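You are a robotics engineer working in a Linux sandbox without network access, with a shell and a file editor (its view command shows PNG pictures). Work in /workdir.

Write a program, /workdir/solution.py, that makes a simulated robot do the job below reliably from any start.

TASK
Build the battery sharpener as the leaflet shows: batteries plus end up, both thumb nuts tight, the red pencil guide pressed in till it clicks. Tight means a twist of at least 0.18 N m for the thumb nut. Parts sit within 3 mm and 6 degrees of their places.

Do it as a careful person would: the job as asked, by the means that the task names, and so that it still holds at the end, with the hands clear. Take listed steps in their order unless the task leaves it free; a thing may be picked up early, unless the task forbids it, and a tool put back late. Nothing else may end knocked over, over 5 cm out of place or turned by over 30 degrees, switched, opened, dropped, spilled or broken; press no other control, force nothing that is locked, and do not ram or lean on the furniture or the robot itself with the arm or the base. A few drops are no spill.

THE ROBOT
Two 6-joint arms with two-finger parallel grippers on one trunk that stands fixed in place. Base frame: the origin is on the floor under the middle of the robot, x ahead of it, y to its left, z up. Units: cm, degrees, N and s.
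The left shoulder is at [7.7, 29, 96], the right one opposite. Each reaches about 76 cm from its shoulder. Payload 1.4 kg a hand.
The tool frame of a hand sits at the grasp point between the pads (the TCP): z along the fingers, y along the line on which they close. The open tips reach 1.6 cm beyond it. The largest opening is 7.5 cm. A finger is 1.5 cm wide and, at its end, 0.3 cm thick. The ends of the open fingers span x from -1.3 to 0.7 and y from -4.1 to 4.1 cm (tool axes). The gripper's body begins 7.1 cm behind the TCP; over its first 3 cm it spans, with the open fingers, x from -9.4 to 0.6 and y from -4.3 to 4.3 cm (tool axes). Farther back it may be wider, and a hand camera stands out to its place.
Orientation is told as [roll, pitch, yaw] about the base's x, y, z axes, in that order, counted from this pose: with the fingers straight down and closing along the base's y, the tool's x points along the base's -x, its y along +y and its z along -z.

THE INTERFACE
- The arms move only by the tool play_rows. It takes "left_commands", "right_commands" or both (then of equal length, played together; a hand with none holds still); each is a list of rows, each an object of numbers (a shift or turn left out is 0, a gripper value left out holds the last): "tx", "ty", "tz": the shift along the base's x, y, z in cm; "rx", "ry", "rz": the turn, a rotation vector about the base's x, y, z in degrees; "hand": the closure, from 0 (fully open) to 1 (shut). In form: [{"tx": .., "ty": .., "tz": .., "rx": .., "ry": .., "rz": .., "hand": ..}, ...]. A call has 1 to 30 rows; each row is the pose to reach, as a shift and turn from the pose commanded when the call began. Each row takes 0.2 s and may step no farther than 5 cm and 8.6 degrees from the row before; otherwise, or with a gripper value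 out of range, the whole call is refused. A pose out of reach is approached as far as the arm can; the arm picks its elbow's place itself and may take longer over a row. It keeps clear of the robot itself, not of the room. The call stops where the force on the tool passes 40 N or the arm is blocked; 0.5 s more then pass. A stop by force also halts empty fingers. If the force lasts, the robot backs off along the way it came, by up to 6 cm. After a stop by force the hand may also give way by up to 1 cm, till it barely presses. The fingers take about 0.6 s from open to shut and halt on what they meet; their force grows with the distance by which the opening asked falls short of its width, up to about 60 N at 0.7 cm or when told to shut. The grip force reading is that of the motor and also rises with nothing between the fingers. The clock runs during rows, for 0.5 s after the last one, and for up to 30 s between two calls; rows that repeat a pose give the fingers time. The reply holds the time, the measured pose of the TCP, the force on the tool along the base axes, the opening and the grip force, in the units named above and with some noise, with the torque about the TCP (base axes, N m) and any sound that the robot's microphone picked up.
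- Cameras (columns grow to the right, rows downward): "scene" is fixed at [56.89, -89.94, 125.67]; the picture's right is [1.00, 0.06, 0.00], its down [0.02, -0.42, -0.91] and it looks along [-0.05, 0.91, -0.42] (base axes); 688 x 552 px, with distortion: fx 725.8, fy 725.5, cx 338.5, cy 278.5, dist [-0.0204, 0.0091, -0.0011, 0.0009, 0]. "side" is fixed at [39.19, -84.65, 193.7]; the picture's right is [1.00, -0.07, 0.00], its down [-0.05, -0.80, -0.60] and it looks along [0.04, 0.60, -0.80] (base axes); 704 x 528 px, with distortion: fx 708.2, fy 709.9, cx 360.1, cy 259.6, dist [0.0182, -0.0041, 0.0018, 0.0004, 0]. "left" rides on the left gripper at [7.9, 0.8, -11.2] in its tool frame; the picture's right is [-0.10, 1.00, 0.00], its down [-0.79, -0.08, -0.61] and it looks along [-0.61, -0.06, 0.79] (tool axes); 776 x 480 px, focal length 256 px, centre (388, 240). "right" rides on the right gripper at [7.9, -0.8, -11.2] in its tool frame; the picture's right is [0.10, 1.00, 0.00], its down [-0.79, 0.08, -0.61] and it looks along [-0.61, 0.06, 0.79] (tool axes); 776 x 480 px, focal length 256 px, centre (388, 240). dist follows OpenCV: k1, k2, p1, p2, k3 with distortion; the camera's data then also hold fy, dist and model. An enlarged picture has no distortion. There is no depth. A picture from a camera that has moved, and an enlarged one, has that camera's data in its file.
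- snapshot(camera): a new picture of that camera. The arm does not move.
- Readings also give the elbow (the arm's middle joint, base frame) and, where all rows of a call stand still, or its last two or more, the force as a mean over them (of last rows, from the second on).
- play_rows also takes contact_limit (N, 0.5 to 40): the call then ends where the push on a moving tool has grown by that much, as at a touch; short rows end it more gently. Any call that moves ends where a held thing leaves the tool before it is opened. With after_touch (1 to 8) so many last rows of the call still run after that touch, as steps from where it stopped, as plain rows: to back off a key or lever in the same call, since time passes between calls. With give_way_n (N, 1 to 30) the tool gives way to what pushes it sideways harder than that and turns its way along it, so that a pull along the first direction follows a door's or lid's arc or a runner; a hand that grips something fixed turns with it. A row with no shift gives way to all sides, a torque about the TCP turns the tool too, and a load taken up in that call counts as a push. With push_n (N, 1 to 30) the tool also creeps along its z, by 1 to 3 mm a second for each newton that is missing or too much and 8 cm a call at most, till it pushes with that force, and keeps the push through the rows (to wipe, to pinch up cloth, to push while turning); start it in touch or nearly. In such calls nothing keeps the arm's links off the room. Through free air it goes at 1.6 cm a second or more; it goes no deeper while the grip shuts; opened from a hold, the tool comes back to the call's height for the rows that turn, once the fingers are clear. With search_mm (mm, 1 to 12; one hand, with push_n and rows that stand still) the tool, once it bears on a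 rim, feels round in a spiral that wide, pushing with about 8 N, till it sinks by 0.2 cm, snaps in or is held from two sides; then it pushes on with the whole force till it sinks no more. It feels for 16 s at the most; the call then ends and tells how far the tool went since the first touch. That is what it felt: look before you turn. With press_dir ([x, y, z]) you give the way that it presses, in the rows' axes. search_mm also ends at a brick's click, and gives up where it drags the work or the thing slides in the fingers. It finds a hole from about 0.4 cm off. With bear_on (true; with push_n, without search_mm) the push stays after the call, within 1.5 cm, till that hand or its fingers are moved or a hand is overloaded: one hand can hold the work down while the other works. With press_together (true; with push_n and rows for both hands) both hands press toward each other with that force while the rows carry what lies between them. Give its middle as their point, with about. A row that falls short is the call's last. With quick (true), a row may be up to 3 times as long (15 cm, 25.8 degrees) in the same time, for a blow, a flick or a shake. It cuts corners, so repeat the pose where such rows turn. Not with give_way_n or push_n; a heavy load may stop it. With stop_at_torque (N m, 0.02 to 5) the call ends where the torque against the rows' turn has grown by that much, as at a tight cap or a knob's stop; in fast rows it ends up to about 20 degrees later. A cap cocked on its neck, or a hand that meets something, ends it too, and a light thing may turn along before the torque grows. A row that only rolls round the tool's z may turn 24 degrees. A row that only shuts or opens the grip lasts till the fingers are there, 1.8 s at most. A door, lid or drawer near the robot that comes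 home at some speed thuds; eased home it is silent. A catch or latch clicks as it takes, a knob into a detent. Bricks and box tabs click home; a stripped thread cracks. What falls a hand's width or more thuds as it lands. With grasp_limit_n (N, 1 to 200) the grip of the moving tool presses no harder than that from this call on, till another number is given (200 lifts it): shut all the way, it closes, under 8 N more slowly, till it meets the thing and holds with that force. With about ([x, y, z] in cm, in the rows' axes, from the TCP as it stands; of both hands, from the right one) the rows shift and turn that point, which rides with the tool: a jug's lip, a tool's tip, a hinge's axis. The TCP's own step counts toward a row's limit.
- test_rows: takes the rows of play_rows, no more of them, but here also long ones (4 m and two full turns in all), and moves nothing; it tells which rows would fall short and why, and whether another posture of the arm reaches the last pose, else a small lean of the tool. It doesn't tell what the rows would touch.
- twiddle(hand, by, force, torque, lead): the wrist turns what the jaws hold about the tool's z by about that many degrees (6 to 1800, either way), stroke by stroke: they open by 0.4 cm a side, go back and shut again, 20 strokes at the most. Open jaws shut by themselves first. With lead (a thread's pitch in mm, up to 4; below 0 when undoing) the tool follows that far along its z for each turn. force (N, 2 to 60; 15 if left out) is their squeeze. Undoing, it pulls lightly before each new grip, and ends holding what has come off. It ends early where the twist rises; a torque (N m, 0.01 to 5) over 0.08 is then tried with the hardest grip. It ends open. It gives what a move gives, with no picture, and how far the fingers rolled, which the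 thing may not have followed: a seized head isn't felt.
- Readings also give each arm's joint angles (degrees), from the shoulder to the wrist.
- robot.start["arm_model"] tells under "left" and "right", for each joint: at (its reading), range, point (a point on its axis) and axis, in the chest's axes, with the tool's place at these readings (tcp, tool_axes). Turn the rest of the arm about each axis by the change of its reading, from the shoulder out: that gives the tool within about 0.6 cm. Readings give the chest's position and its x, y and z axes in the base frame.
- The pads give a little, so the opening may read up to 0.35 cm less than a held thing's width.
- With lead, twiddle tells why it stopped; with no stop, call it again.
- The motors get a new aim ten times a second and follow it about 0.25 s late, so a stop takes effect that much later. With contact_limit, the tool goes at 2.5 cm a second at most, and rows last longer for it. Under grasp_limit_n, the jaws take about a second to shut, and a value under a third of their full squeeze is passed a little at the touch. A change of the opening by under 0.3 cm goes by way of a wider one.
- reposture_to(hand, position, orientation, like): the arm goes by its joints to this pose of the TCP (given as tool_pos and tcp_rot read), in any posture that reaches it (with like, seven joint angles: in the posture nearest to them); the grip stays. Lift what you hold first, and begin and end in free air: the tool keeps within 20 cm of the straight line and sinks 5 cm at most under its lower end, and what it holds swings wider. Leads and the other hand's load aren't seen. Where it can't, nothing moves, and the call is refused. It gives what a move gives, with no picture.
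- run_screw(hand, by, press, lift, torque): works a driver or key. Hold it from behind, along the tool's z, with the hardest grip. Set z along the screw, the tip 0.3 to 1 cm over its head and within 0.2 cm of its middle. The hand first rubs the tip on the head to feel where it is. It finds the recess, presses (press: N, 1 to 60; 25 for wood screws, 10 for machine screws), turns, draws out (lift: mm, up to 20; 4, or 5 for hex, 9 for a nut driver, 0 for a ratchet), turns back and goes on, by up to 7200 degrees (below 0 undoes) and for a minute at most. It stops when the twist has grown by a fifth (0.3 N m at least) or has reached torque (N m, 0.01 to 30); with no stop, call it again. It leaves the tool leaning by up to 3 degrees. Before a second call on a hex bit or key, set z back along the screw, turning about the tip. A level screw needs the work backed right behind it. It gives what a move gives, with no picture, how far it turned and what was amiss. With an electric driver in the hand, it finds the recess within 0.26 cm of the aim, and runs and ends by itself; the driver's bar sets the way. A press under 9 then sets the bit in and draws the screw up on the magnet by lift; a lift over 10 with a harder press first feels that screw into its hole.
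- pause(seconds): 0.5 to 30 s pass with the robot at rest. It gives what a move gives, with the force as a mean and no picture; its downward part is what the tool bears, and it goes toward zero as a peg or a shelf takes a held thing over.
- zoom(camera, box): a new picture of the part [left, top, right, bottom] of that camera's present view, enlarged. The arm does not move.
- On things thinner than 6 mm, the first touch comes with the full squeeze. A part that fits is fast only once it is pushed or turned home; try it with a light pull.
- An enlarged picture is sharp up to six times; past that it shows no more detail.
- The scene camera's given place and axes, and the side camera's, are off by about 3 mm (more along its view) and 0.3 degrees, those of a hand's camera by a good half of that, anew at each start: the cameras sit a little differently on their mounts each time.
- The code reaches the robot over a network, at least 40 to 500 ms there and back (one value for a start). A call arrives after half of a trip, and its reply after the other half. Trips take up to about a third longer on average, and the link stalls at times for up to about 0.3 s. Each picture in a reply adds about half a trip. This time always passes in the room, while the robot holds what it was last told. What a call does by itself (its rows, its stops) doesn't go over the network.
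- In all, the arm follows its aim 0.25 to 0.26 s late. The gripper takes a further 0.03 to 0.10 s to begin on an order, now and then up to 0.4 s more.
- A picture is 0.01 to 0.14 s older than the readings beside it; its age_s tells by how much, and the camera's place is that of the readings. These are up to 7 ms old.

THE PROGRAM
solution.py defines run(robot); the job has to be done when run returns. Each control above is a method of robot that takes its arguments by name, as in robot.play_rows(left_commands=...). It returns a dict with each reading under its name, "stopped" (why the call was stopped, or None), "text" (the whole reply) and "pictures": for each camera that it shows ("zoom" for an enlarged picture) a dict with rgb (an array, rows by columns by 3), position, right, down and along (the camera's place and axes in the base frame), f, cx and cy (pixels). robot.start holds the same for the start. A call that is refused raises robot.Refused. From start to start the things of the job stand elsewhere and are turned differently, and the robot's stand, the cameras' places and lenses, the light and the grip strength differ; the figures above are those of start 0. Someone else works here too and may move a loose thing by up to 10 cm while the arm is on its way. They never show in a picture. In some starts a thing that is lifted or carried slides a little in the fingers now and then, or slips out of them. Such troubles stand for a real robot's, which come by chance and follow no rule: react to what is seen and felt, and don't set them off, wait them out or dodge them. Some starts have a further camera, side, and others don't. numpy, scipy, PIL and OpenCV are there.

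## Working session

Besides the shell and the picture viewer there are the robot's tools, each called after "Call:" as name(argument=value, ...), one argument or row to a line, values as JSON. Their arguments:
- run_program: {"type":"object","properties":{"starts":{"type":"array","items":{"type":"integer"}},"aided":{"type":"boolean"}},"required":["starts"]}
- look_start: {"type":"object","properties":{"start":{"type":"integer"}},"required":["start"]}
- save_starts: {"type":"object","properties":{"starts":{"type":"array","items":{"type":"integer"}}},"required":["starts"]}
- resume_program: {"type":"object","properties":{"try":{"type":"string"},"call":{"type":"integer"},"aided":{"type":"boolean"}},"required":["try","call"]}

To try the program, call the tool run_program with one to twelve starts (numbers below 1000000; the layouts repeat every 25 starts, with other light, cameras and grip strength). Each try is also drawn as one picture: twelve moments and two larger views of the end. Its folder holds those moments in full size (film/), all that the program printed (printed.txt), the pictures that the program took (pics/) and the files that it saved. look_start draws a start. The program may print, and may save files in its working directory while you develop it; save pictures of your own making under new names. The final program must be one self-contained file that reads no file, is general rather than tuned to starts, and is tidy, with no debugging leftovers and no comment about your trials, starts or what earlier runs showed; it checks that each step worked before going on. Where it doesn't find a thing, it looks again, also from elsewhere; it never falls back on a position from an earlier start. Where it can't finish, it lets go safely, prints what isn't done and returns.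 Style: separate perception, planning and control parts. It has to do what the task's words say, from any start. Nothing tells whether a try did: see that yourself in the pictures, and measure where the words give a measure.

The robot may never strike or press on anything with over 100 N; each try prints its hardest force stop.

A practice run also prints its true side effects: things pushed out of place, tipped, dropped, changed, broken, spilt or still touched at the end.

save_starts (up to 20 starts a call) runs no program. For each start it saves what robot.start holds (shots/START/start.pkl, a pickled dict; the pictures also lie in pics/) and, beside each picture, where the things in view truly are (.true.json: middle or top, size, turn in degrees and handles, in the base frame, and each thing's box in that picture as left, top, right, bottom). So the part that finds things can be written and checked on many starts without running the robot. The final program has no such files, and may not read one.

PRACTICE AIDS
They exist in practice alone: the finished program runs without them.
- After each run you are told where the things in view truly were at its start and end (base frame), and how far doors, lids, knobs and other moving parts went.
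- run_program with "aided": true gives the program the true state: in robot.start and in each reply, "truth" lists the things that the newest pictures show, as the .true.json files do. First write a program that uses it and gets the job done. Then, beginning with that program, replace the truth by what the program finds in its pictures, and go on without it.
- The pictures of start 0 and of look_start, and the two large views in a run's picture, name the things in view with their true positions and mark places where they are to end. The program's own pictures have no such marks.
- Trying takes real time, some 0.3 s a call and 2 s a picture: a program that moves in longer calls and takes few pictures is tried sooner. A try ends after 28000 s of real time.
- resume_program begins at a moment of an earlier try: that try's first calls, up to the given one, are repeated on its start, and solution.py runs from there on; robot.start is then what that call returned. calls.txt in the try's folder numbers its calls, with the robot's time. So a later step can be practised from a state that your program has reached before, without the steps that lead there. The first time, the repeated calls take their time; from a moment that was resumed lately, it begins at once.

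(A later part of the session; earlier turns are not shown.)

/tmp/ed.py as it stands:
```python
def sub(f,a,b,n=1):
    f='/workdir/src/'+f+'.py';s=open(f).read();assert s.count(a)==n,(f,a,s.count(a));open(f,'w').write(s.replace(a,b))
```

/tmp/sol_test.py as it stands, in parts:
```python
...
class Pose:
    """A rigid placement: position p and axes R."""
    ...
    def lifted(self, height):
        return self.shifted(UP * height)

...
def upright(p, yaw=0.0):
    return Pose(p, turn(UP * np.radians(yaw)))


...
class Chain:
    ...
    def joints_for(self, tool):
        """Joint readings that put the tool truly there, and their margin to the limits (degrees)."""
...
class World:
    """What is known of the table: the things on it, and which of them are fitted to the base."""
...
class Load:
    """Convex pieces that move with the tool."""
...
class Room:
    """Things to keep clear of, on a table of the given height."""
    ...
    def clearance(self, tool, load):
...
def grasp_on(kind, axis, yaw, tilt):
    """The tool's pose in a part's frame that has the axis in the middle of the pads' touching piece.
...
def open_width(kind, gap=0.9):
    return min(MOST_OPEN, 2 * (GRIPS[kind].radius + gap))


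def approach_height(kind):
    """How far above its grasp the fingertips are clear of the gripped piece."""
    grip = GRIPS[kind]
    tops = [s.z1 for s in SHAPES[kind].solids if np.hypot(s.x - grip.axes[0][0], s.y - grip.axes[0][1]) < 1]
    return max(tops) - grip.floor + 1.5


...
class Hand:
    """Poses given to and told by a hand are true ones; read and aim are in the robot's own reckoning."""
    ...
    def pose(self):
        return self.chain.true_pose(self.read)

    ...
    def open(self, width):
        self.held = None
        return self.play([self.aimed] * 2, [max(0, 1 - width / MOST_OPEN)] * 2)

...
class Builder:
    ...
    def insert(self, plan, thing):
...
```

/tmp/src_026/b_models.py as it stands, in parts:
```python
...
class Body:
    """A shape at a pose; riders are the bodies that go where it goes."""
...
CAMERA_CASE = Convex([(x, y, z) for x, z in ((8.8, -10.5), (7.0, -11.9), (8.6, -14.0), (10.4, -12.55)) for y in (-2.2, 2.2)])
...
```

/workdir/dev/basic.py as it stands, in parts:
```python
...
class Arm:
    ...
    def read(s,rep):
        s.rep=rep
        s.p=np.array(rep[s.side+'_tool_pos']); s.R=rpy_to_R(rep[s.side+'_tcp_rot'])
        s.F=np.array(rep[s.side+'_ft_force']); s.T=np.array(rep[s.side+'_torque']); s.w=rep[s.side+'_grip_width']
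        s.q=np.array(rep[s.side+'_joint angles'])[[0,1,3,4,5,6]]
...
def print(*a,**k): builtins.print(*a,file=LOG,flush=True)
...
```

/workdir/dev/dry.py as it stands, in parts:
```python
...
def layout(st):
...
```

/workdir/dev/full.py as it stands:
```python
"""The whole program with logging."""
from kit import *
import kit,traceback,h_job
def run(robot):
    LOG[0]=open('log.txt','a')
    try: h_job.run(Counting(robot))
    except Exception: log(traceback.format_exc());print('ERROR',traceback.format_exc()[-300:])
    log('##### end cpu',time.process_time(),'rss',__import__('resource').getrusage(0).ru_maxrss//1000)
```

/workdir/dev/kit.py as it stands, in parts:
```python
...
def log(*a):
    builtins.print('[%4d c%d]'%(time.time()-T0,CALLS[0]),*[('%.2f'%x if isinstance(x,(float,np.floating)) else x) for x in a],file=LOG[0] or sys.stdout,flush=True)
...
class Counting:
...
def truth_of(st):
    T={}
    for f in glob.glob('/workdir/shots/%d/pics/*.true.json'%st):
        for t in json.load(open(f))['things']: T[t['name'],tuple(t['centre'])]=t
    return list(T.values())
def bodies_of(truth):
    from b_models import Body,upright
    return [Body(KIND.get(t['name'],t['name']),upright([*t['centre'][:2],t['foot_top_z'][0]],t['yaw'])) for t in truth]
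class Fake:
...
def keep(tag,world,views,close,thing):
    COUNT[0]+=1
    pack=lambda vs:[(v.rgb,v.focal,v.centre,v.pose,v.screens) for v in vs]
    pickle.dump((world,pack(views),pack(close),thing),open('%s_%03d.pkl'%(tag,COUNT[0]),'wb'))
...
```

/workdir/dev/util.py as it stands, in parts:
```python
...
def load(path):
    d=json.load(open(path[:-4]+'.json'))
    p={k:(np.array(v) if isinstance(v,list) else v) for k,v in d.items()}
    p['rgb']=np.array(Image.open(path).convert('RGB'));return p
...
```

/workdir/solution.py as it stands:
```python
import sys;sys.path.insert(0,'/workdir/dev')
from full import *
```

```bash
cd /workdir/dev; cat kit.py | head -80; cat > /tmp/t1.py <<'E'
import sys;sys.path.insert(0,'/workdir/dev')
from dry import *
for st in range(20):
    r=Fake(st);w=World();hands=[Hand(r,s,w) for s in ('left','right')]
    B=bodies_of(truth_of(st))
    d=[(round(min(np.linalg.norm((b.pose((*GRIPS[b.kind].axes[0],0))-h.chain.foot)[:2]) for h in hands),1),b.kind) for b in B if b.kind in GRIPS]
    print(st,np.round(hands[1].chain.foot,1),sorted(d)[-3:],sorted(d)[:1])
print(hands[0].chain.links,hands[0].chain.tip,np.degrees(hands[0].chain.limits).round())
E
python3 /tmp/t1.py
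```

```text
"""Development helpers: logging, overlays, world seeded from the truth."""
import os
os.environ.setdefault('OMP_NUM_THREADS','1');os.environ.setdefault('OPENBLAS_NUM_THREADS','1')
import sys;sys.path[:0]=['/workdir/src','/workdir/dev']
import builtins,pickle,time,json,glob,ctypes
try:
    _c=ctypes.CDLL('libc.so.6');_c.mallopt(-1,1<<25);_c.mallopt(-3,1<<25)
except Exception: pass
import numpy as np
from PIL import Image
np.set_printoptions(precision=2,suppress=True,linewidth=250)
T0=time.time();LOG=[None];COUNT=[0];CALLS=[0]
def log(*a):
    builtins.print('[%4d c%d]'%(time.time()-T0,CALLS[0]),*[('%.2f'%x if isinstance(x,(float,np.floating)) else x) for x in a],file=LOG[0] or sys.stdout,flush=True)
def trace(h,goal,n,opt):
    e=goal.twist_to(h.pose)
    snd=h.heard and 'HEARD '+h.heard
    log('   .',h.side[0],n,'to',goal.p,'err',e[:3],'%.1fdeg'%np.degrees(np.linalg.norm(e[3:])),'F',h.force.round(0),'T',h.torque,'w',h.opening,opt or '',h.stopped or '',snd or '')
def show(tag,view,bodies,others=()):
    from c_vision import outline
    im=(255*(view.rgb/255)**.7).astype(np.uint8)
    for b in bodies:
        l=outline(view,[b],[o for o in [*bodies,*others] if o is not b],b.pose.p,5)
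        for u,v in np.rint(l.pixels).astype(int): im[v,u]=(255,255,0)
    COUNT[0]+=1;os.makedirs('ov',exist_ok=True)
    Image.fromarray(im[::-1,::-1] if im.shape[1]==776 else im).save('ov/%03d_%s.jpg'%(COUNT[0],tag.replace(' ','_')),quality=90)
    return COUNT[0]
builtins.log=log;builtins.trace=trace;builtins.show=show
class Counting:
    def __init__(s,robot): s._r=robot;s.start=robot.start;s.Refused=robot.Refused;s.last=robot.start
    def __getattr__(s,k):
        f=getattr(s._r,k)
        def g(**kw):
            r=f(**kw);CALLS[0]+=1;s.last=r;return r
        return g
KIND={'sharpener base':'base','sharpener hood':'hood'}
def truth_of(st):
    T={}
    for f in glob.glob('/workdir/shots/%d/pics/*.true.json'%st):
        for t in json.load(open(f))['things']: T[t['name'],tuple(t['centre'])]=t
    return list(T.values())
def bodies_of(truth):
    from b_models import Body,upright
    return [Body(KIND.get(t['name'],t['name']),upright([*t['centre'][:2],t['foot_top_z'][0]],t['yaw'])) for t in truth]
class Fake:
    Refused=Exception
    def __init__(s,st): s.start=pickle.load(open('/workdir/shots/%d/start.pkl'%st,'rb'))
def keep(tag,world,views,close,thing):
    COUNT[0]+=1
    pack=lambda vs:[(v.rgb,v.focal,v.centre,v.pose,v.screens) for v in vs]
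    pickle.dump((world,pack(views),pack(close),thing),open('%s_%03d.pkl'%(tag,COUNT[0]),'wb'))
builtins.keep=keep
0 [  6. -30.  96.] [(np.float64(64.7), 'battery'), (np.float64(65.2), 'thumb nut'), (np.float64(71.4), 'hood')] [(np.float64(17.8), 'idler gear')]
1 [  6. -30.  96.] [(np.float64(66.0), 'spacer'), (np.float64(68.6), 'gear deck'), (np.float64(75.1), 'motor')] [(np.float64(15.6), 'thumb nut')]
2 [  6. -30.  96.] [(np.float64(55.3), 'base'), (np.float64(57.0), 'spacer'), (np.float64(61.3), 'hood')] [(np.float64(32.5), 'drive gear')]
3 [  6. -30.  96.] [(np.float64(51.5), 'battery'), (np.float64(53.1), 'base'), (np.float64(58.3), 'gear deck')] [(np.float64(26.6), 'cutter head')]
4 [  6. -30.  96.] [(np.float64(60.1), 'thumb nut'), (np.float64(65.0), 'thumb nut'), (np.float64(67.1), 'hood')] [(np.float64(17.7), 'spacer')]
5 [  6. -30.  96.] [(np.float64(62.2), 'spacer'), (np.float64(64.0), 'gear deck'), (np.float64(65.1), 'base')] [(np.float64(34.6), 'ring gear')]
6 [  6. -30.  96.] [(np.float64(59.6), 'gear deck'), (np.float64(62.6), 'base'), (np.float64(62.8), 'hood')] [(np.float64(39.2), 'shavings cup')]
7 [  6. -30.  96.] [(np.float64(58.2), 'hood'), (np.float64(58.9), 'gear deck'), (np.float64(64.2), 'base')] [(np.float64(34.7), 'ring gear')]
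8 [  6. -30.  96.] [(np.float64(60.9), 'gear deck'), (np.float64(64.2), 'base'), (np.float64(70.1), 'hood')] [(np.float64(34.7), 'shavings cup')]
9 [  6. -30.  96.] [(np.float64(59.5), 'hood'), (np.float64(61.9), 'base'), (np.float64(62.0), 'spacer')] [(np.float64(38.5), 'drive gear')]
10 [  6. -30.  96.] [(np.float64(51.7), 'battery'), (np.float64(58.9), 'spacer'), (np.float64(70.3), 'gear deck')] [(np.float64(25.5), 'cutter head')]
11 [  6. -30.  96.] [(np.float64(60.5), 'gear deck'), (np.float64(64.8), 'hood'), (np.float64(65.0), 'battery')] [(np.float64(36.1), 'ring gear')]
12 [  6. -30.  96.] [(np.float64(59.4), 'base'), (np.float64(60.8), 'gear deck'), (np.float64(70.7), 'hood')] [(np.float64(36.6), 'shavings cup')]
13 [  6. -30.  96.] [(np.float64(58.7), 'spacer'), (np.float64(61.7), 'battery'), (np.float64(61.8), 'gear deck')] [(np.float64(34.4), 'cutter head')]
14 [  6. -30.  96.] [(np.float64(54.7), 'gear deck'), (np.float64(56.4), 'hood'), (np.float64(57.8), 'battery')] [(np.float64(30.7), 'shavings cup')]
15 [  6. -30.  96.] [(np.float64(59.7), 'gear deck'), (np.float64(60.3), 'hood'), (np.float64(61.8), 'base')] [(np.float64(33.8), 'shavings cup')]
16 [  6. -30.  96.] [(np.float64(63.3), 'battery'), (np.float64(68.6), 'thumb nut'), (np.float64(72.7), 'hood')] [(np.float64(19.1), 'idler gear')]
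17 [  6. -30.  96.] [(np.float64(62.7), 'base'), (np.float64(63.2), 'gear deck'), (np.float64(64.8), 'spacer')] [(np.float64(35.4), 'cutter head')]
18 [  6. -30.  96.] [(np.float64(66.3), 'thumb nut'), (np.float64(71.7), 'hood'), (np.float64(72.2), 'thumb nut')] [(np.float64(15.2), 'idler gear')]
19 [  6. -30.  96.] [(np.float64(59.0), 'hood'), (np.float64(61.1), 'gear deck'), (np.float64(63.1), 'base')] [(np.float64(33.2), 'shavings cup')]
[ 2.   26.4  25.22  7.39] [ 4.4   0.   16.64] [[-173.  148.]
 [ -88.  118.]
 [   0.  161.]
 [ -74.  102.]
 [ -88.   88.]
 [-118.  118.]]
```

View /workdir/shots/18/pics/000_side.png

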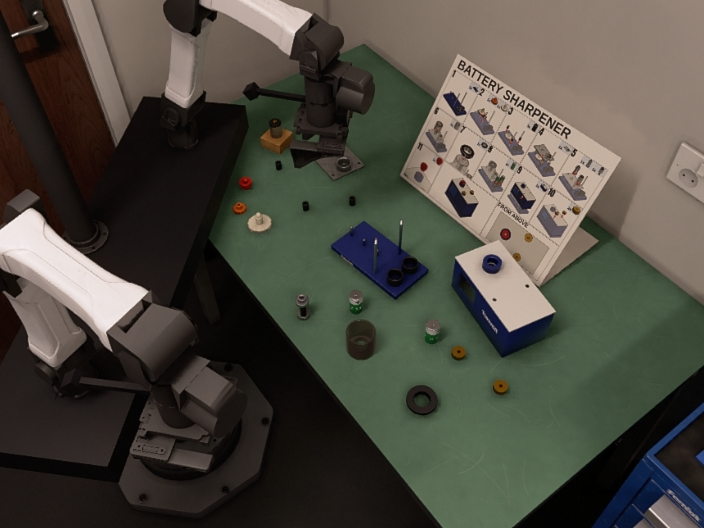

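```bash
cd /workdir; grep -n "GRIPS = " -A22 src/b_models.py; grep -n "CAMERA_CASE\|^PALM\|^FINGERS\|^PAD" -A4 src/b_models.py | head -70; cat > /tmp/t2.py <<'E'
import sys;sys.path.insert(0,'/workdir/dev')
from dry import *
w,hands=layout(18);h=hands[1]
for kind in ('thumb nut','battery','spacer','pencil guide','idler gear','ring gear'):
  print(kind)
  for tilt in TILTS[-9:]:
    g=grasp_on(kind,(0,0),0,tilt);load=Load.of(open_width(kind))
    rs=[r for r in np.arange(60,80,.1) if h.chain.joints_for(upright((6+r,-30,74))@g)[1]>=2.5]
    rs2=[r for r in np.arange(60,80,.1) if h.chain.joints_for((upright((6+r,-30,74))@g).lifted(approach_height(kind)))[1]>=2.5]
    tool=upright((70,-30,74))@g
    own=Room([Body(kind,Pose())])
    print('  ',tilt,'rmax %.1f %.1f'%(max(rs,default=0),max(rs2,default=0)),'table gap %.2f'%(tool(load.corners)[:,2].min()-74),'case %.2f'%(tool(CAMERA_CASE.corners)[:,2].min()-74),'own %.2f'%own.clearance(g,load),'tcp z %.2f'%g.p[2])
E
python3 /tmp/t2.py
```

```text
112:GRIPS = {
113-    "base": Grip(0.3, 9.4, 12.0, 60, RODS),
114-    "idler gear": Grip(0.65, 0.95, 1.65, 30),
115-    "drive gear": Grip(0.8, 1.0, 2.7, 30),
116-    "spacer": Grip(0.7, 0.55, 1.95, 30),
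117-    "gear deck": Grip(1.74, 0.6, 1.8, 60, ((COLLAR_X, 0),)),
118-    "cutter head": Grip(1.3, 3.7, 5.2, 30),
119-    "motor": Grip(1.4, 4.3, 6.1, 30),
120-    "shavings cup": Grip(2.8, 3.4, 5.3, 25),
121-    "ring gear": Grip(2.8, 0.6, 1.38, 30),
122-    "battery": Grip(1.31, 2.8, 4.7, 30),
123-    "hood": Grip(1.78, 9.55, 10.85, 60, ((DRIVE_PIN[0], 0),)),
124-    "thumb nut": Grip(1.3, 0.5, 1.45, 30),
125-    "pencil guide": Grip(1.4, 1.05, 1.85, 40),
126-}
127-WEIGHTS = {"base": 8.0, "hood": 3.0}  # N; the other parts are light
128-# The heights over their seats at which these parts may be let go.
129-DROPS = {"spacer": np.arange(0, 3.6, 0.5), "gear deck": (0, 0.5, 1.0), "thumb nut": (0.55,), "pencil guide": (0.45,)}
130-# The leans at which a part may rest once it has fallen over, and the lean from which it rocks back upright when let go.
131-FALLEN = {"idler gear": (130, 180), "drive gear": (127,), "spacer": (90,), "cutter head": (90,), "motor": (90,),
132-          "shavings cup": (90, 180), "battery": (90,), "thumb nut": (90, 180), "pencil guide": (65, 90, 180)}
133-ROCKS_BACK = {"idler gear": 50, "drive gear": 45, "spacer": 20, "cutter head": 10, "motor": 0,
134-              "shavings cup": 20, "battery": 15, "thumb nut": 20, "pencil guide": 15}
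245:FINGERS = [(sign, finger(sign, FINGER_SECTIONS[a:b])) for sign in (1, -1) for a, b in ((0, 3), (2, 4), (3, 6))]
246:CAMERA_CASE = Convex([(x, y, z) for x, z in ((8.8, -10.5), (7.0, -11.9), (8.6, -14.0), (10.4, -12.55)) for y in (-2.2, 2.2)])
247:PALM = [block((-9.4, 0.8), (-4.3, 4.3), (-10.1, -6.4)), prism(3.2, (-23, -10), x=-4.4),
248:        block((-1.5, 7.5), (-1.0, 1.0), (-14.2, -11.8)), CAMERA_CASE]
249:PAD = np.array([(x, 0, z) for z in np.linspace(-0.3, 1.6, 14) for x in np.linspace(max(-1.5, 0.9 * z - 1.92), 0.6, 9)])
250-MOST_OPEN = 7.5
251-
252-
253-def finger_pieces(opening):
thumb nut
   42 rmax 67.1 66.9 table gap 0.50 case 4.04 own 0.96 tcp z 2.13
   49 rmax 69.6 69.5 table gap 0.50 case 2.29 own 0.96 tcp z 2.04
   53 rmax 70.8 70.9 table gap 0.50 case 1.23 own 0.96 tcp z 1.98
   56 rmax 71.8 71.9 table gap 0.62 case 0.62 own 0.96 tcp z 2.23
   59 rmax 72.6 72.7 table gap -0.28 case -0.28 own 0.97 tcp z 2.17
   63 rmax 73.6 73.8 table gap -1.47 case -1.47 own 0.97 tcp z 2.10
   67 rmax 74.4 74.7 table gap -2.66 case -2.66 own 0.97 tcp z 2.01
   70 rmax 75.0 75.3 table gap -3.53 case -3.53 own 0.97 tcp z 1.95
   74 rmax 75.5 75.9 table gap -4.69 case -4.69 own 0.97 tcp z 1.85
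battery
   42 rmax 66.9 66.5 table gap 2.80 case 6.34 own 0.90 tcp z 4.43
   49 rmax 69.4 69.2 table gap 2.80 case 4.59 own 0.91 tcp z 4.34
   53 rmax 70.8 70.6 table gap 2.80 case 3.53 own 0.91 tcp z 4.28
   56 rmax 71.9 71.8 table gap 2.62 case 2.62 own 0.90 tcp z 4.23
   59 rmax 72.8 72.8 table gap 1.72 case 1.72 own 0.91 tcp z 4.17
   63 rmax 73.8 73.9 table gap 0.70 case 0.70 own 0.91 tcp z 4.27
   67 rmax 74.8 74.9 table gap 0.59 case 0.59 own 0.92 tcp z 5.26
   70 rmax 75.4 75.5 table gap -0.28 case -0.28 own 0.92 tcp z 5.20
   74 rmax 76.0 76.3 table gap -1.44 case -1.44 own 0.92 tcp z 5.10
spacer
   42 rmax 67.0 66.8 table gap 0.55 case 4.09 own 0.90 tcp z 2.18
   49 rmax 69.5 69.4 table gap 0.55 case 2.34 own 0.91 tcp z 2.09
   53 rmax 70.8 70.8 table gap 0.55 case 1.28 own 0.91 tcp z 2.03
   56 rmax 71.8 71.9 table gap 0.70 case 0.70 own 0.91 tcp z 2.30
   59 rmax 72.7 72.8 table gap 0.22 case 0.22 own 0.91 tcp z 2.67
   63 rmax 73.6 73.8 table gap -0.97 case -0.97 own 0.91 tcp z 2.60
   67 rmax 74.5 74.8 table gap -2.16 case -2.16 own 0.91 tcp z 2.51
   70 rmax 75.1 75.4 table gap -3.03 case -3.03 own 0.91 tcp z 2.45
   74 rmax 75.6 76.0 table gap -4.19 case -4.19 own 0.91 tcp z 2.35
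pencil guide
   42 rmax 67.0 66.9 table gap 1.05 case 4.59 own 0.90 tcp z 2.68
   49 rmax 69.6 69.5 table gap 1.05 case 2.84 own 0.90 tcp z 2.59
   53 rmax 70.9 70.9 table gap 1.05 case 1.78 own 0.90 tcp z 2.53
   56 rmax 71.8 71.8 table gap 0.87 case 0.87 own 0.90 tcp z 2.48
   59 rmax 72.7 72.7 table gap 0.12 case 0.12 own 0.90 tcp z 2.57
   63 rmax 73.6 73.8 table gap -1.07 case -1.07 own 0.90 tcp z 2.50
   67 rmax 74.5 74.7 table gap -2.26 case -2.26 own 0.90 tcp z 2.41
   70 rmax 75.0 75.3 table gap -3.13 case -3.13 own 0.90 tcp z 2.35
   74 rmax 75.6 76.0 table gap -4.29 case -4.29 own 0.90 tcp z 2.25
idler gear
   42 rmax 67.0 66.9 table gap 0.95 case 4.49 own 0.30 tcp z 2.58
   49 rmax 69.6 69.5 table gap 0.95 case 2.74 own 0.33 tcp z 2.49
   53 rmax 70.9 70.9 table gap 0.95 case 1.68 own 0.27 tcp z 2.43
   56 rmax 71.8 71.8 table gap 0.77 case 0.77 own 0.27 tcp z 2.38
   59 rmax 72.6 72.7 table gap -0.08 case -0.08 own 0.27 tcp z 2.37
   63 rmax 73.6 73.8 table gap -1.27 case -1.27 own 0.32 tcp z 2.30
   67 rmax 74.5 74.7 table gap -2.46 case -2.46 own 0.35 tcp z 2.21
   70 rmax 75.0 75.3 table gap -3.33 case -3.33 own 0.36 tcp z 2.15
   74 rmax 75.6 75.9 table gap -4.49 case -4.49 own 0.38 tcp z 2.05
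ring gear
   42 rmax 67.1 67.0 table gap 0.60 case 4.14 own 0.90 tcp z 2.23
   49 rmax 69.6 69.6 table gap 0.60 case 2.39 own 0.90 tcp z 2.14
   53 rmax 70.9 70.9 table gap 0.60 case 1.33 own 0.90 tcp z 2.08
   56 rmax 71.8 71.9 table gap 0.55 case 0.55 own 0.90 tcp z 2.16
   59 rmax 72.6 72.7 table gap -0.35 case -0.35 own 0.90 tcp z 2.10
   63 rmax 73.6 73.8 table gap -1.54 case -1.54 own 0.90 tcp z 2.03
   67 rmax 74.4 74.7 table gap -2.73 case -2.73 own 0.90 tcp z 1.94
   70 rmax 75.0 75.3 table gap -3.60 case -3.60 own 0.90 tcp z 1.88
   74 rmax 75.5 75.9 table gap -4.76 case -4.76 own 0.90 tcp z 1.78
```

```bash
cd /workdir; sed -n 1,111p src/b_models.py; sed -n 294,310p src/f_plan.py
```

```text
from a_geometry import *
# ======================================================================================
# Models: the parts, each with its origin at the middle of its foot, and the gripper
# ======================================================================================

# Solids hide things, are kept clear of, and have a paint.
Tube = namedtuple("Tube", "bore radius z0 z1 paint x y", defaults=(0, 0))
Box = namedtuple("Box", "half_x half_y z0 z1 paint x y", defaults=(0, 0))
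# Edges are what a picture shows of a shape.
Rim = namedtuple("Rim", "radius z x y", defaults=(0, 0))
Flanks = namedtuple("Flanks", "radius z0 z1 x y", defaults=(0, 0))
Line = namedtuple("Line", "a b")
Teeth = namedtuple("Teeth", "count root tip root_share tip_share z")
Shape = namedtuple("Shape", "solids edges")


def polyline(*corners):
    return [Line(a, b) for a, b in zip(corners, corners[1:])]


def frame(half_x, half_y, z):
    return polyline(*[(a * half_x, b * half_y, z) for a, b in ((1, 1), (-1, 1), (-1, -1), (1, -1), (1, 1))])


def posts(half_x, half_y, z0, z1):
    return [Line((x, y, z0), (x, y, z1)) for x in (-half_x, half_x) for y in (-half_y, half_y)]


POST, DRIVE_PIN, IDLER_PIN = (-8.2, 0.0), (-4.4, 0.0), (-0.5, 0.0)
RODS = ((2.4, 3.6), (2.4, -3.6))
WELLS = ((6.6, 2.2), (6.6, -2.2))
PINS = ((POST, 4.4), (DRIVE_PIN, 3.3), (IDLER_PIN, 3.2), (RODS[0], 12.1), (RODS[1], 12.1))
DECK_X, MOTOR_X = -2.6, 1.5
COLLAR_X = MOTOR_X - DECK_X

SHAPES = {
    "base": Shape(
        [Box(9.5, 5, 0.3, 1.42, "blue"), Box(9.35, 4.85, 1.42, 1.6, "blue"), Box(9.3, 4.8, 0, 0.3, "black"),
         *[Tube(0, 0.3, 1.6, top, "steel", *xy) for xy, top in PINS],
         *[Tube(1.34, 1.66, 1.6, 3.58, "black", *xy) for xy in WELLS]],
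        [*frame(9.45, 4.93, 1.46), *frame(9.5, 5, 0.4),
         *[Flanks(0.295, 1.8, top - (1.3 if top > 10 else 0.3), *xy) for xy, top in PINS],
         *[edge for xy in RODS for edge in (Rim(0.295, 10.87, *xy), Flanks(0.285, 11.0, 11.95, *xy), Rim(0.2, 12.1, *xy))],
         *[edge for xy in WELLS for edge in (Rim(1.66, 1.63, *xy), Rim(1.63, 3.55, *xy), Rim(1.34, 3.45, *xy),
                                             Flanks(1.66, 1.65, 3.5, *xy))]]),
    "drive gear": Shape(
        [Tube(0, 2.4, 0, 0.68, "white"), Tube(0, 0.8, 0.68, 2.75, "white"), Tube(0, 0.49, 2.75, 3.5, "white")],
        [Teeth(50, 2.385, 2.6, 0.63, 0.33, 0.68), Rim(0.8, 0.68), Rim(0.8, 1.93), Rim(0.78, 2.74), Flanks(0.8, 0.7, 2.7),
         Flanks(0.49, 2.78, 3.3), Rim(0.49, 2.76)]),
    "idler gear": Shape(
        [Tube(0.33, 1.3, 0, 0.67, "orange"), Tube(0.33, 0.65, 0.67, 1.68, "orange")],
        [Teeth(28, 1.285, 1.5, 0.63, 0.33, 0.67), Rim(0.65, 0.67), Rim(0.63, 1.66), Rim(0.33, 1.68), Flanks(0.65, 0.7, 1.6)]),
    "spacer": Shape(
        [Tube(0.33, 0.7, 0, 2, "black")],
        [Rim(0.7, 0.04), Rim(0.7, 1.95), Rim(0.66, 2), Rim(0.42, 2), Rim(0.335, 1.91), Flanks(0.7, 0.05, 1.95)]),
    "gear deck": Shape(
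        [Box(6.4, 4.4, 0, 0.35, "grey"), Tube(1.43, 1.74, 0.35, 1.83, "grey", COLLAR_X)],
        [*frame(6.4, 4.4, 0.35), *frame(6.4, 4.4, 0), Rim(0.85, 0.35, DRIVE_PIN[0] - DECK_X),
         *[Rim(0.35, 0.35, x - DECK_X, y) for x, y in (POST, *RODS)],
         Rim(1.74, 0.35, COLLAR_X), Rim(1.72, 1.8, COLLAR_X), Rim(1.43, 1.71, COLLAR_X), Flanks(1.74, 0.35, 1.75, COLLAR_X)]),
    "motor": Shape(
        [Tube(0, 0.6, 0, 2.2, "brass"), Tube(0, 1.4, 2.2, 5.65, "shaded"), Tube(0, 1.4, 5.65, 6.15, "black"),
         Tube(0, 0.4, 6.15, 6.4, "brass")],
        [Flanks(1.4, 2.35, 6.1), Rim(1.4, 2.27), Rim(1.4, 5.64), Rim(1.37, 6.15), Rim(0.4, 6.4)]),
    "motor block": Shape(
        [Box(2.75, 2.75, 0, 2.8, "wood")],
        [*frame(2.75, 2.75, 2.8), *frame(2.75, 2.75, 0), *posts(2.75, 2.75, 0.1, 2.7)]),
    "cutter head": Shape(
        [Tube(0, 1.3, 0, 1.08, "steel"), Tube(0, 1.1, 1.08, 4.4, "shaded"), Tube(0, 1.3, 4.4, 5.24, "steel"),
         Tube(0.42, 0.8, 5.24, 6, "steel")],
        [Rim(1.3, 0.03), Rim(1.28, 1.06), Flanks(1.3, 0.05, 1.0), Rim(1.3, 4.43), Rim(1.28, 5.22), Flanks(1.3, 4.45, 5.2),
         Rim(0.8, 5.24), Rim(0.78, 5.98), Rim(0.56, 6), Rim(0.415, 5.85), Flanks(0.8, 5.3, 5.95)]),
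    "shavings cup": Shape(
        [Tube(2.48, 2.8, 0, 5.38, "smoke"), Tube(1.35, 2.8, 0, 0.3, "smoke")],
        [Rim(2.8, 0.03), Rim(2.78, 5.36), Rim(2.48, 5.36), Flanks(2.8, 0.05, 5.3)]),
    "ring gear": Shape(
        [Tube(1.45, 2.42, 0, 0.65, "black"), Tube(1.45, 2.8, 0.65, 1.4, "black")],
        [Rim(2.8, 0.67), Rim(2.78, 1.38), Flanks(2.8, 0.7, 1.35)]),
    "battery": Shape(
        [Tube(0, 1.31, 0, 3.33, "green"), Tube(0, 1.31, 3.33, 4.7, "label"), Tube(0, 1.22, 4.7, 4.84, "steel"),
         Tube(0, 0.345, 4.84, 5, "steel")],
        [Rim(1.31, 0.2), Rim(1.31, 3.33), Rim(1.31, 4.67), Rim(1.215, 4.84), Rim(0.345, 5), Rim(0.345, 4.84),
         Flanks(1.31, 0.2, 4.6)]),
    "hood": Shape(
        [Box(9.5, 4.9, 0, 9.04, "blue"), Box(9.5, 5, 9.04, 9.3, "white"), Tube(0.98, 1.78, 9.3, 10.9, "blue", DRIVE_PIN[0])],
        [*frame(9.5, 5, 9.3), *frame(9.5, 5, 9.04), *frame(9.5, 4.9, 0), *posts(9.47, 4.87, 0.2, 8.9),
         *[Rim(0.365, 9.3, *xy) for xy in RODS], Rim(1.78, 9.3, DRIVE_PIN[0]), Rim(1.76, 10.88, DRIVE_PIN[0]),
         Rim(0.975, 10.81, DRIVE_PIN[0]), Flanks(1.78, 9.3, 10.8, DRIVE_PIN[0])]),
    "thumb nut": Shape(
        [Tube(0.33, 0.9, 0, 0.38, "brass"), Tube(0.33, 1.24, 0.38, 1.48, "brass")],
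        [Teeth(30, 1.23, 1.3, 0.65, 0.35, 1.48), Teeth(30, 1.23, 1.3, 0.65, 0.35, 0.38), Rim(0.336, 1.48),
         Flanks(1.3, 0.42, 1.44)]),
    "pencil guide": Shape(
        [Tube(0, 0.95, 0, 0.94, "red"), Tube(0.45, 1.4, 0.94, 1.9, "red")],
        [Rim(0.95, 0.05), Flanks(0.95, 0.1, 0.9), Rim(1.4, 0.96), Rim(1.38, 1.88), Rim(0.8, 1.9), Flanks(1.4, 1.0, 1.85)]),
    "rod's tip": Shape([Tube(0, 0.29, 0, 1.2, "steel")], [Flanks(0.285, 0.1, 1.05), Rim(0.285, 1.1), Rim(0.2, 1.2)]),
    "leaflet": Shape(
        [Box(21, 14.85, -0.4, 0, "print", 0, 14.85)],
        polyline((-21, 0, 0), (21, 0, 0), (21, 29.7, 0), (-21, 29.7, 0), (-21, 0, 0))),
    "leaflet's foot": Shape([Box(21, 8, 0, 0.3, "white", 0, 8.5)], []),
    "fingertip": Shape(
        [Box(0.4, 0.05, 0, 1.2, "black", 0, 0.15)],
        polyline((-1.95, 0.01, -0.06), (-0.48, 0.01, 1.57), (0.56, 0.01, 1.59), (0.64, 0.27, 1.61), (0.64, 0.76, -1.19),
                 (0.68, 1.58, -3.2))),
    "robot's beam": Shape([Box(13.5, 44, 78.5, 85.2, "black", 3.3), Tube(0, 3, 85.2, 150, "black", -5),
                           *[Tube(0, 5, 85.2, 100, "black", 6, y) for y in (30, -30)]], []),
}
LEAFLET_SLANT = Pose(UP * 0.3, turn([np.radians(60), 0, 0]))

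# Where a part is gripped: radius, the band of heights that the fingers may touch, squeeze (N), axes to choose from.
Grip = namedtuple("Grip", "radius floor top force axes", defaults=(((0, 0),),))
    taken = []
    for pose in sorted(poses, key=cost_of):
        if any(np.linalg.norm(pose.p - other.p) < 5 and abs(wrap(pose.yaw - other.yaw)) < 15 for other in taken):
            continue
        points = pose(outline_points)
        if own.distances(pose.inverse()(on_table)).min() > 2 and world.edge_room(points) > 4 and room.distances(points).min() > 2:
            taken.append(pose)
            yield pose


def plan_fitting(world, hands, thing, step, least):
    """The transfer onto the step's seat or, where that is awkward, the transfer to a spot from which it is easy."""
    seat = world.base.pose @ Pose(step.seat)
    picks = {hand: grasp_costs(world, hand, thing, thing.pose, None, least) for hand in hands}
    if not any(picks.values()):
        return NO_TRANSFER, True
    places = {hand: grasp_costs(world, hand, thing, seat, step) for hand in hands}
```

```bash
cd /workdir/dev; cat ed.py; python3 - <<'E'
from ed import sub
sub('f_plan','''    height = np.clip(0.7 - case, grip.floor - tips, grip.top - 0.65 - tips)''','''    bite = 0.65 if tilt < 57 else 0.35
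    height = np.clip(0.7 - case, grip.floor - tips, grip.top - bite - tips)''',1)
sub('f_plan','53, 56, 59, 63','53, 56, 58, 59, 63',1)
E
python3 /tmp/t2.py | grep -A0 "^[a-z]\|  5[689] "
cat > build.py <<'E'
#!/usr/bin/env python3
"""Joins the parts into one program; with a second argument, with the logging left in."""
import re,sys
dev=len(sys.argv)>2
parts='a_geometry b_models c_vision d_detect e_chain e_survey f_plan g_hand h_job'.split()
out=[open('/workdir/src/head.txt').read().rstrip('\n')]
for i,p in enumerate(parts):
    lines=[l.rstrip('\n') for l in open('/workdir/src/%s.py'%p) if not re.match(r'from [a-h]_\w+ import \*',l) and (dev or not l.rstrip().endswith('# dev'))]
    out.append(('\n\n' if i else '\n')+'\n'.join(lines).strip('\n'))
if dev:
    kit=open('/workdir/dev/kit.py').read()
    out.append('import os,sys,builtins,pickle,time,traceback\nfrom PIL import Image\n'+kit[kit.index('np.set_printoptions'):kit.index('KIND=')].replace('    from c_vision import outline\n',''))
    out.append('''def keep(*a): pass
_run=run
def run(robot):
    LOG[0]=open('log.txt','a')
    try: _run(Counting(robot))
    except Exception: log(traceback.format_exc());print('ERROR',traceback.format_exc()[-300:])
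    log('##### end cpu',time.process_time(),'rss',__import__('resource').getrusage(0).ru_maxrss//1000)''')
open(sys.argv[1],'w').write('\n'.join(out)+'\n')
E
python3 build.py /tmp/sol_dev.py dev; tail -50 /tmp/sol_dev.py | head -30; head -30 /tmp/sol_dev.py; grep -n "^def log\|^def show\|^def trace\|^T0\|^COUNT\|^LOG\|^CALLS\|Counting" /tmp/sol_dev.py
```

```text
def sub(f,a,b,n=1):
    f='/workdir/src/'+f+'.py';s=open(f).read();assert s.count(a)==n,(f,a,s.count(a));open(f,'w').write(s.replace(a,b))
thumb nut
--
   56 rmax 71.8 71.9 table gap 0.62 case 0.62 own 0.96 tcp z 2.23
   58 rmax 72.4 72.5 table gap 0.32 case 0.32 own 0.96 tcp z 2.49
   59 rmax 72.7 72.8 table gap 0.02 case 0.02 own 0.96 tcp z 2.47
--
battery
--
   56 rmax 71.9 71.8 table gap 2.62 case 2.62 own 0.90 tcp z 4.23
   58 rmax 72.5 72.4 table gap 2.02 case 2.02 own 0.90 tcp z 4.19
   59 rmax 72.8 72.8 table gap 1.72 case 1.72 own 0.91 tcp z 4.17
--
spacer
--
   56 rmax 71.8 71.9 table gap 0.70 case 0.70 own 0.91 tcp z 2.30
   58 rmax 72.4 72.5 table gap 0.70 case 0.70 own 0.91 tcp z 2.87
   59 rmax 72.7 72.8 table gap 0.52 case 0.52 own 0.91 tcp z 2.97
--
pencil guide
--
   56 rmax 71.8 71.8 table gap 0.87 case 0.87 own 0.90 tcp z 2.48
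   58 rmax 72.5 72.5 table gap 0.70 case 0.70 own 0.90 tcp z 2.87
   59 rmax 72.7 72.8 table gap 0.42 case 0.42 own 0.90 tcp z 2.87
--
idler gear
--
   56 rmax 71.8 71.8 table gap 0.77 case 0.77 own 0.27 tcp z 2.38
   58 rmax 72.4 72.5 table gap 0.52 case 0.52 own 0.50 tcp z 2.69
   59 rmax 72.7 72.8 table gap 0.22 case 0.22 own 0.51 tcp z 2.67
--
ring gear
--
   56 rmax 71.8 71.9 table gap 0.55 case 0.55 own 0.90 tcp z 2.16
   58 rmax 72.4 72.5 table gap 0.25 case 0.25 own 0.90 tcp z 2.42
   59 rmax 72.7 72.8 table gap -0.05 case -0.05 own 0.90 tcp z 2.40
                self.withdraw()
                if setbacks[at] >= TRIES:
                    return [name for name, _, _ in tasks[at:]], setback
                if at:
                    with contextlib.suppress(Setback):
                        self.scout.look_again(setback.suspect)
                    while tasks[at][2] > len(self.world.fitted):
                        at -= 1
                    at += tasks[at][1] == self.fit_next and tasks[at][2] < len(self.world.fitted)
        self.withdraw()
        return [], None


def run(robot):
    undone, reason = Builder(robot).build()
    print(f"Stopped, as {reason}. Not done: {'; '.join(undone)}." if undone else "The sharpener is built.")
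import os,sys,builtins,pickle,time,traceback
from PIL import Image
np.set_printoptions(precision=2,suppress=True,linewidth=250)
T0=time.time();LOG=[None];COUNT=[0];CALLS=[0]
def log(*a):
    builtins.print('[%4d c%d]'%(time.time()-T0,CALLS[0]),*[('%.2f'%x if isinstance(x,(float,np.floating)) else x) for x in a],file=LOG[0] or sys.stdout,flush=True)
def trace(h,goal,n,opt):
    e=goal.twist_to(h.pose)
    snd=h.heard and 'HEARD '+h.heard
    log('   .',h.side[0],n,'to',goal.p,'err',e[:3],'%.1fdeg'%np.degrees(np.linalg.norm(e[3:])),'F',h.force.round(0),'T',h.torque,'w',h.opening,opt or '',h.stopped or '',snd or '')
def show(tag,view,bodies,others=()):
    im=(255*(view.rgb/255)**.7).astype(np.uint8)
    for b in bodies:
        l=outline(view,[b],[o for o in [*bodies,*others] if o is not b],b.pose.p,5)
"""Builds the battery sharpener.

The parts are found with all cameras, and the hands' errors are measured on them. Then each part
is taken up, lined up with its seat by the hand's camera, worked down and checked. The thumb nuts
are run down and tightened against a torque stop, and the pencil guide is pressed till it clicks.
"""

import contextlib
import copy
import functools
import itertools
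from collections import Counter, namedtuple

import cv2
import numpy as np
from scipy.spatial import ConvexHull
from scipy.spatial.transform import Rotation

cv2.setNumThreads(1)

# ======================================================================================
# Geometry (cm; degrees where a name says yaw or tilt, else radians)
# ======================================================================================

UP = np.array([0.0, 0.0, 1.0])
FINGERS_DOWN = np.diag([-1.0, 1.0, -1.0])


def turn(vector):
    """Rotation matrix of a rotation vector."""
2700:T0=time.time();LOG=[None];COUNT=[0];CALLS=[0]
2701:def log(*a):
2703:def trace(h,goal,n,opt):
2707:def show(tag,view,bodies,others=()):
2716:class Counting:
2728:    try: _run(Counting(robot))
```

```bash
cd /workdir; cat src/e_survey.py
```

```text
from e_chain import *
# ======================================================================================
# Perception, part 3: what stands where, worked out together with the cameras' errors
# ======================================================================================

# What there is to find, the plainest first.
INVENTORY = ["hood", "base", "leaflet", "motor block", "battery", "battery", "pencil guide", "thumb nut", "thumb nut",
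             "idler gear", "gear deck", "drive gear", "shavings cup", "ring gear", "cutter head", "spacer", "spacer", "spacer"]
# What goes with a thing, and how the two lie relative to the spot of the table that they stand on.
COMPANIONS = {"motor block": [Body("motor block", Pose()), Body("motor", Pose(UP * 0.6))],
              "leaflet": [Body("leaflet", LEAFLET_SLANT), Body("leaflet's foot", Pose())]}


class World:
    """What is known of the table: the things on it, and which of them are fitted to the base."""

    def __init__(self):
        self.table = TABLE_HEIGHT
        self.table_edges = ANYWHERE
        self.things = []
        self.fitted = []

    @property
    def base(self):
        return self.loose("base")[0]

    @property
    def frame(self):
        """The big parts by which the sharpener's pose is seen."""
        return self.fitted_as("hood") or [self.base, *self.fitted_as("gear deck")]

    def loose(self, kind):
        return [thing for thing in self.things if thing.kind == kind and thing not in self.fitted]

    def fitted_as(self, kind):
        return [thing for thing in self.fitted if thing.kind == kind]

    def group(self, thing):
        """The thing with all that moves with it."""
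        if thing.kind == "base":
            return [thing, *self.fitted]
        return [thing, *(rider for rider in thing.riders if rider not in self.fitted)]

    @property
    def standing(self):
        """The things that stand on the table itself."""
        carried = [body for thing in self.things for body in self.group(thing)[1:]]
        return [thing for thing in self.things if thing not in carried]

    def bodies(self, without=()):
        return [body for body in [*self.things, BEAM] if body not in without]

    def put(self, thing, pose):
        move = pose @ thing.pose.inverse()
        for body in self.group(thing):
            body.pose = Pose(move(body.pose.p), proper(move.R @ body.pose.R))

    def stand(self, thing, pose):
        """Notes that a thing has come to rest at about this pose."""
        if thing.at(pose).fallen:
            rest = min(rests_of(thing.kind), key=lambda rest: abs(rest.lean - pose.lean))
            self.put(thing, upright((*thing.at(pose).middle[:2], self.table), heading(pose.R[:, 2])) @ rest)
        else:
            self.put(thing, upright((*pose.p[:2], self.table if thing in self.standing else thing.pose.p[2]), pose.yaw))

    def lose(self, thing, pose):
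        """Notes that a thing has fallen from this pose."""
        for body in self.things:
            body.riders = [rider for rider in body.riders if rider is not thing]
        self.fitted = [body for body in self.fitted if body is not thing]
        self.stand(thing, pose)

    def foreseen(self, pose, steps):
        """The world as it would be with the base at this pose and these first steps done."""
        then, used = copy.copy(self), {"base", *(step.kind for step in steps)}
        then.fitted = [Body(step.kind, pose @ Pose(step.seat)) for step in steps]
        then.things = [self.base.at(pose), *then.fitted, *(thing for thing in self.things if thing.kind not in used)]
        return then

    def edge_room(self, points):
        """How far inside the table's edge the outermost of the points lies."""
        return -beyond(self.table_edges, points).max()

    @property
    def missing(self):
        """The kinds, one for each piece, that haven't been found."""
        return list((Counter(INVENTORY) - Counter(thing.kind for thing in self.things)).elements())

    def find_missing(self, views):
        for kind in self.missing:
            model = COMPANIONS.get(kind, [Body(kind, Pose())])
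            pose, score = locate(views, model, self.things, self.table, self.table_edges)
            SCORES.append((kind, round(float(score), 2)))  # dev
            if score > PRESENT:
                first, *first.riders = placed(model, pose)
                self.things += [first, *first.riders]

    def seek(self, views, thing):
        """For each way in which a thing may rest, its presence at its likeliest pose on the table, and that pose."""
        group, spot = self.group(thing), upright((*thing.middle[:2], self.table), thing.pose.yaw)
        models = [[thing.at(rest)] for rest in rests_of(thing.kind)] if thing.kind in FALLEN else [placed(group, spot.inverse())]
        for model in models:
            pose, score = locate(views, model, self.bodies([*group, BEAM]), self.table, self.table_edges, spot.p)
            log("seek", thing.kind, model[0].pose.lean, "->", score, spot.p, pose.p, pose.yaw)  # dev
            yield score, pose @ model[0].pose

    def find_moved(self, views, suspect):
        """Seeks the suspect, and whatever else isn't seen in its place; tells which things stay lost."""
        lost = []
        for thing in self.standing:
            group = self.group(thing)
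            score, weight = presence(views, group, self.bodies([*group, BEAM]), self.table)
            if suspect in group or (weight > 0.4 and score < PRESENT + 0.06):
                log("doubt", thing.kind, score, weight)  # dev
                better, pose = max(self.seek(views, thing), key=lambda found: found[0] - 0.03 * thing.at(found[1]).fallen)
                if better > max(PRESENT, score + 0.03):
                    self.put(thing, pose)
                elif score < PRESENT:
                    lost.append(thing)
        if suspect and suspect not in self.standing + self.fitted[:-1] and not lost:
            score, weight = presence(views, [suspect], self.bodies([suspect, BEAM]), self.table)
            log("carried", suspect.kind, score, weight)  # dev
            if weight > 0.4 and score < 0.35:
                self.lose(suspect, suspect.pose)
                return self.find_moved(views, suspect)
        return lost

    def find_rest(self, views, thing):
        """Finds from close views, by paints and edges, how a thing stands or lies; tells whether they show it at all."""
        others, poses = self.bodies([thing]), [pose for score, pose in self.seek(views, thing) if score > PRESENT - 0.06]
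        poses += [pose.moved(np.r_[np.zeros(3), np.pi * UP], thing.at(pose).middle) for pose in poses if 40 < pose.lean < 170]

        def likeliness(pose):
            seen = [sight([view], [thing.at(pose)], others, ROUGHLY, 1.0) for view in views]
            score = np.average([one.quality + paint_match(view, [thing.at(one.pose)], others, self.table, 0.1)[0]
                                for view, one in zip(views, seen)], weights=[0.1 + one.count ** 0.5 for one in seen])
            log("rest", thing.kind, pose.lean, heading(pose.R[:, 2]), thing.at(pose).middle, score, np.array([one.quality for one in seen]))  # dev
            return score

        scores = [likeliness(pose) for pose in poses]
        there = max(scores, default=0) > 2 * PRESENT
        if there:
            self.put(thing, poses[np.argmax(scores)])
        return there
SCORES = []  # dev


def register(view, world, seed):
    """The camera's pose near the supposed one that best lays the things' paints on its picture (a random search)."""
    chance, marks = np.random.default_rng(seed), []
    for thing in world.standing:
        corners = Body(thing.kind, Pose()).corners
        points = thing.pose(chance.uniform(corners.min(0), corners.max(0), (400, 3)))
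        marks.append((points[contains(thing, points)][:16], evidence_of(view, [thing]) + 0.3, ball_round(thing.kind)[1] ** 0.5))
    points = chance.permutation(cells_at(world.table)[beyond(world.table_edges, CELLS) < -1])[:400]
    marks.append((points[~hidden_from(view.pose.p, points, world.bodies())], likeness(view, "table") - 1, 8.0))
    spread = np.repeat((0.6, np.radians(4)), 3)
    best, width = np.zeros(6), np.eye(6)
    for blur in (8, 6, 4, 3, 2, 1.5, 1.5):
        trials = best + chance.normal(size=(800, 6)) @ width.T
        axes = Rotation.from_rotvec(trials[:, 3:] * spread[3:]).as_matrix() @ view.pose.R
        scores = -0.03 * (trials ** 2).sum(1)
        for points, image, weight in marks:
            local = (points - view.pose.p - (trials * spread)[:, None, :3]) @ axes
            pixels = view.focal * local[..., :2] / np.maximum(local[..., 2:], 1) + view.centre - 0.5
            values = pick_pixels(cv2.GaussianBlur(image * unscreened(view), (0, 0), blur), pixels) * view.shows(pixels, local[..., 2])
            scores += weight * values.mean(1)
        elite = trials[np.argsort(-scores)[:40]]
        best, width = elite.mean(0), np.linalg.cholesky(1.5 * np.cov(elite.T))
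    return view.pose.moved(best * spread)


class Shot:
    """A view in a survey, from a fixed camera or from that of a hand."""

    def __init__(self, view, hand=None):
        self.view, self.hand, self.chain, self.read = view, hand, hand and hand.chain, hand and hand.read
        self.told, self.sightings = view.pose, {}
        self.spread = np.repeat((0.12, np.radians(0.25)) if hand else (0.3, np.radians(0.3)), 3)

    def expected(self, errors=None):
        return self.chain.true_pose(self.read, errors) @ self.hand.mount if self.hand else self.told

    def sensitivity(self):
        """How the camera moves with each of the chain's errors."""
        pose, steps = self.expected(), 1e-4 * np.eye(len(self.chain.errors))
        return np.transpose([pose.twist_to(self.expected(self.chain.errors + step)) / 1e-4 for step in steps])

    def measure(self, world, radius):
        """Notes where the view shows each thing relative to the camera, and how surely; tells the share that it found."""
        self.sightings, due = {}, 0
        for thing in world.standing:
            group = world.group(thing)
            others = world.bodies(group)
            match, weight = paint_match(self.view, group, others, world.table, radius)
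            due += weight >= 0.15
            if match < 0.5 or weight < 0.15:
                continue
            seen = sight([self.view], [body for body in group if body.shape.edges], others, ROUGHLY, radius)
            if seen.quality > 0.35 and seen.count > 8:
                spin = 0.005 if thing.kind in TURNED_PARTS else 1e3
                floor = information_of((0.05, 0.05, 0.05, 0.01, 0.01, spin), thing.pose.R if thing.fallen else np.eye(3))
                information = seen.information - seen.information @ np.linalg.solve(seen.information + floor, seen.information)
                self.sightings[thing] = self.view.pose.inverse() @ seen.pose, information
        return len(self.sightings) / (due + 0.5)

    def find_bearings(self, world):
        """Measures a new view; where that finds little, the camera is taken to be far off and its pose is sought."""
        best = self.measure(world, 1.5), self.view.pose, self.sightings
        for attempt in range(3 if self.chain else 0):
            if best[0] > 0.75:
                break
            self.view.place(self.told)
            self.view.place(register(self.view, world, attempt))
            best = max(best, (self.measure(world, 1.5), self.view.pose, self.sightings), key=lambda one: len(one[2]))
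        self.view.place(best[1])
        self.sightings = best[2]


def adjust(world, shots, chains):
    """Moves the things, the cameras and the chains' errors so that all sightings agree (Gauss-Newton).

    Without chains, the table's height stays too.
    """
    things = world.standing
    sizes = [1] + [3] * len(things) + [len(Chain.USUAL_ERRORS)] * len(chains) + [6] * len(shots)
    slots = {key: np.arange(end - size, end) for key, size, end in zip(["table", *things, *chains, *shots], sizes, np.cumsum(sizes))}
    for tolerance in (300, 100, 30, 10, 10):
        normal, pull = np.zeros((sum(sizes), sum(sizes))), np.zeros(sum(sizes))

        def add(columns, slopes, miss, information):
            normal[np.ix_(columns, columns)] += slopes.T @ information @ slopes
            pull[columns] -= slopes.T @ information @ miss

        if chains:
            add(slots["table"], np.eye(1), np.array([world.table - TABLE_HEIGHT]), np.eye(1) / 0.3 ** 2)
        else:
            add(slots["table"], np.eye(1), np.zeros(1), np.eye(1) * 1e8)
        for thing in things:
            add(slots[thing], np.eye(3), np.zeros(3), np.diag([0.1, 0.1, 10]))
        for chain in chains:
            add(slots[chain], np.eye(len(chain.errors)), chain.errors - chain.USUAL_ERRORS, np.diag(chain.ERROR_SPREAD ** -2))
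        for shot in shots:
            camera, columns, slopes = shot.view.pose, slots[shot], np.eye(6)
            if shot.chain in chains:
                columns, slopes = np.r_[columns, slots[shot.chain]], np.c_[slopes, -shot.sensitivity]
            add(columns, slopes, shot.expected().twist_to(camera), np.diag(shot.spread ** -2))
            for thing, (local, information) in shot.sightings.items():
                seen = camera @ local
                miss = thing.pose.twist_to(seen)
                if thing.kind not in TURNED_PARTS:
                    miss[3:] = np.cross(thing.pose.R[:, 2], seen.R[:, 2])
                lever = np.eye(6)
                lever[:3, 3:] = np.cross(seen.p - camera.p, np.eye(3))
                add(np.r_[slots[shot], slots[thing], slots["table"]], np.c_[lever, -np.eye(6)[:, [0, 1, 5, 2]]], miss,
                    information / (1 + miss @ information @ miss / tolerance))
                MISS[id(shot), id(thing)] = miss @ information @ miss, thing.kind, miss.reshape(2, 3) @ thing.pose.R, np.diag(information)  # dev
        step = np.linalg.solve(normal, pull)
        world.table += step[0]
        for thing in things:
            x, y, yaw = step[slots[thing]]
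            world.put(thing, thing.pose.moved(np.array([x, y, step[0], 0, 0, yaw])))
        for chain in chains:
            chain.errors = chain.errors + step[slots[chain]]
        for shot in shots:
            shot.view.place(shot.view.pose.moved(step[slots[shot]]))
MISS = {}  # dev
```

```bash
cd /workdir; cp /tmp/sol_dev.py solution.py; rm -rf /tmp/src_027; cp -r src /tmp/src_027; python3 -c "import solution; print('ok')"
```

```text
ok
```

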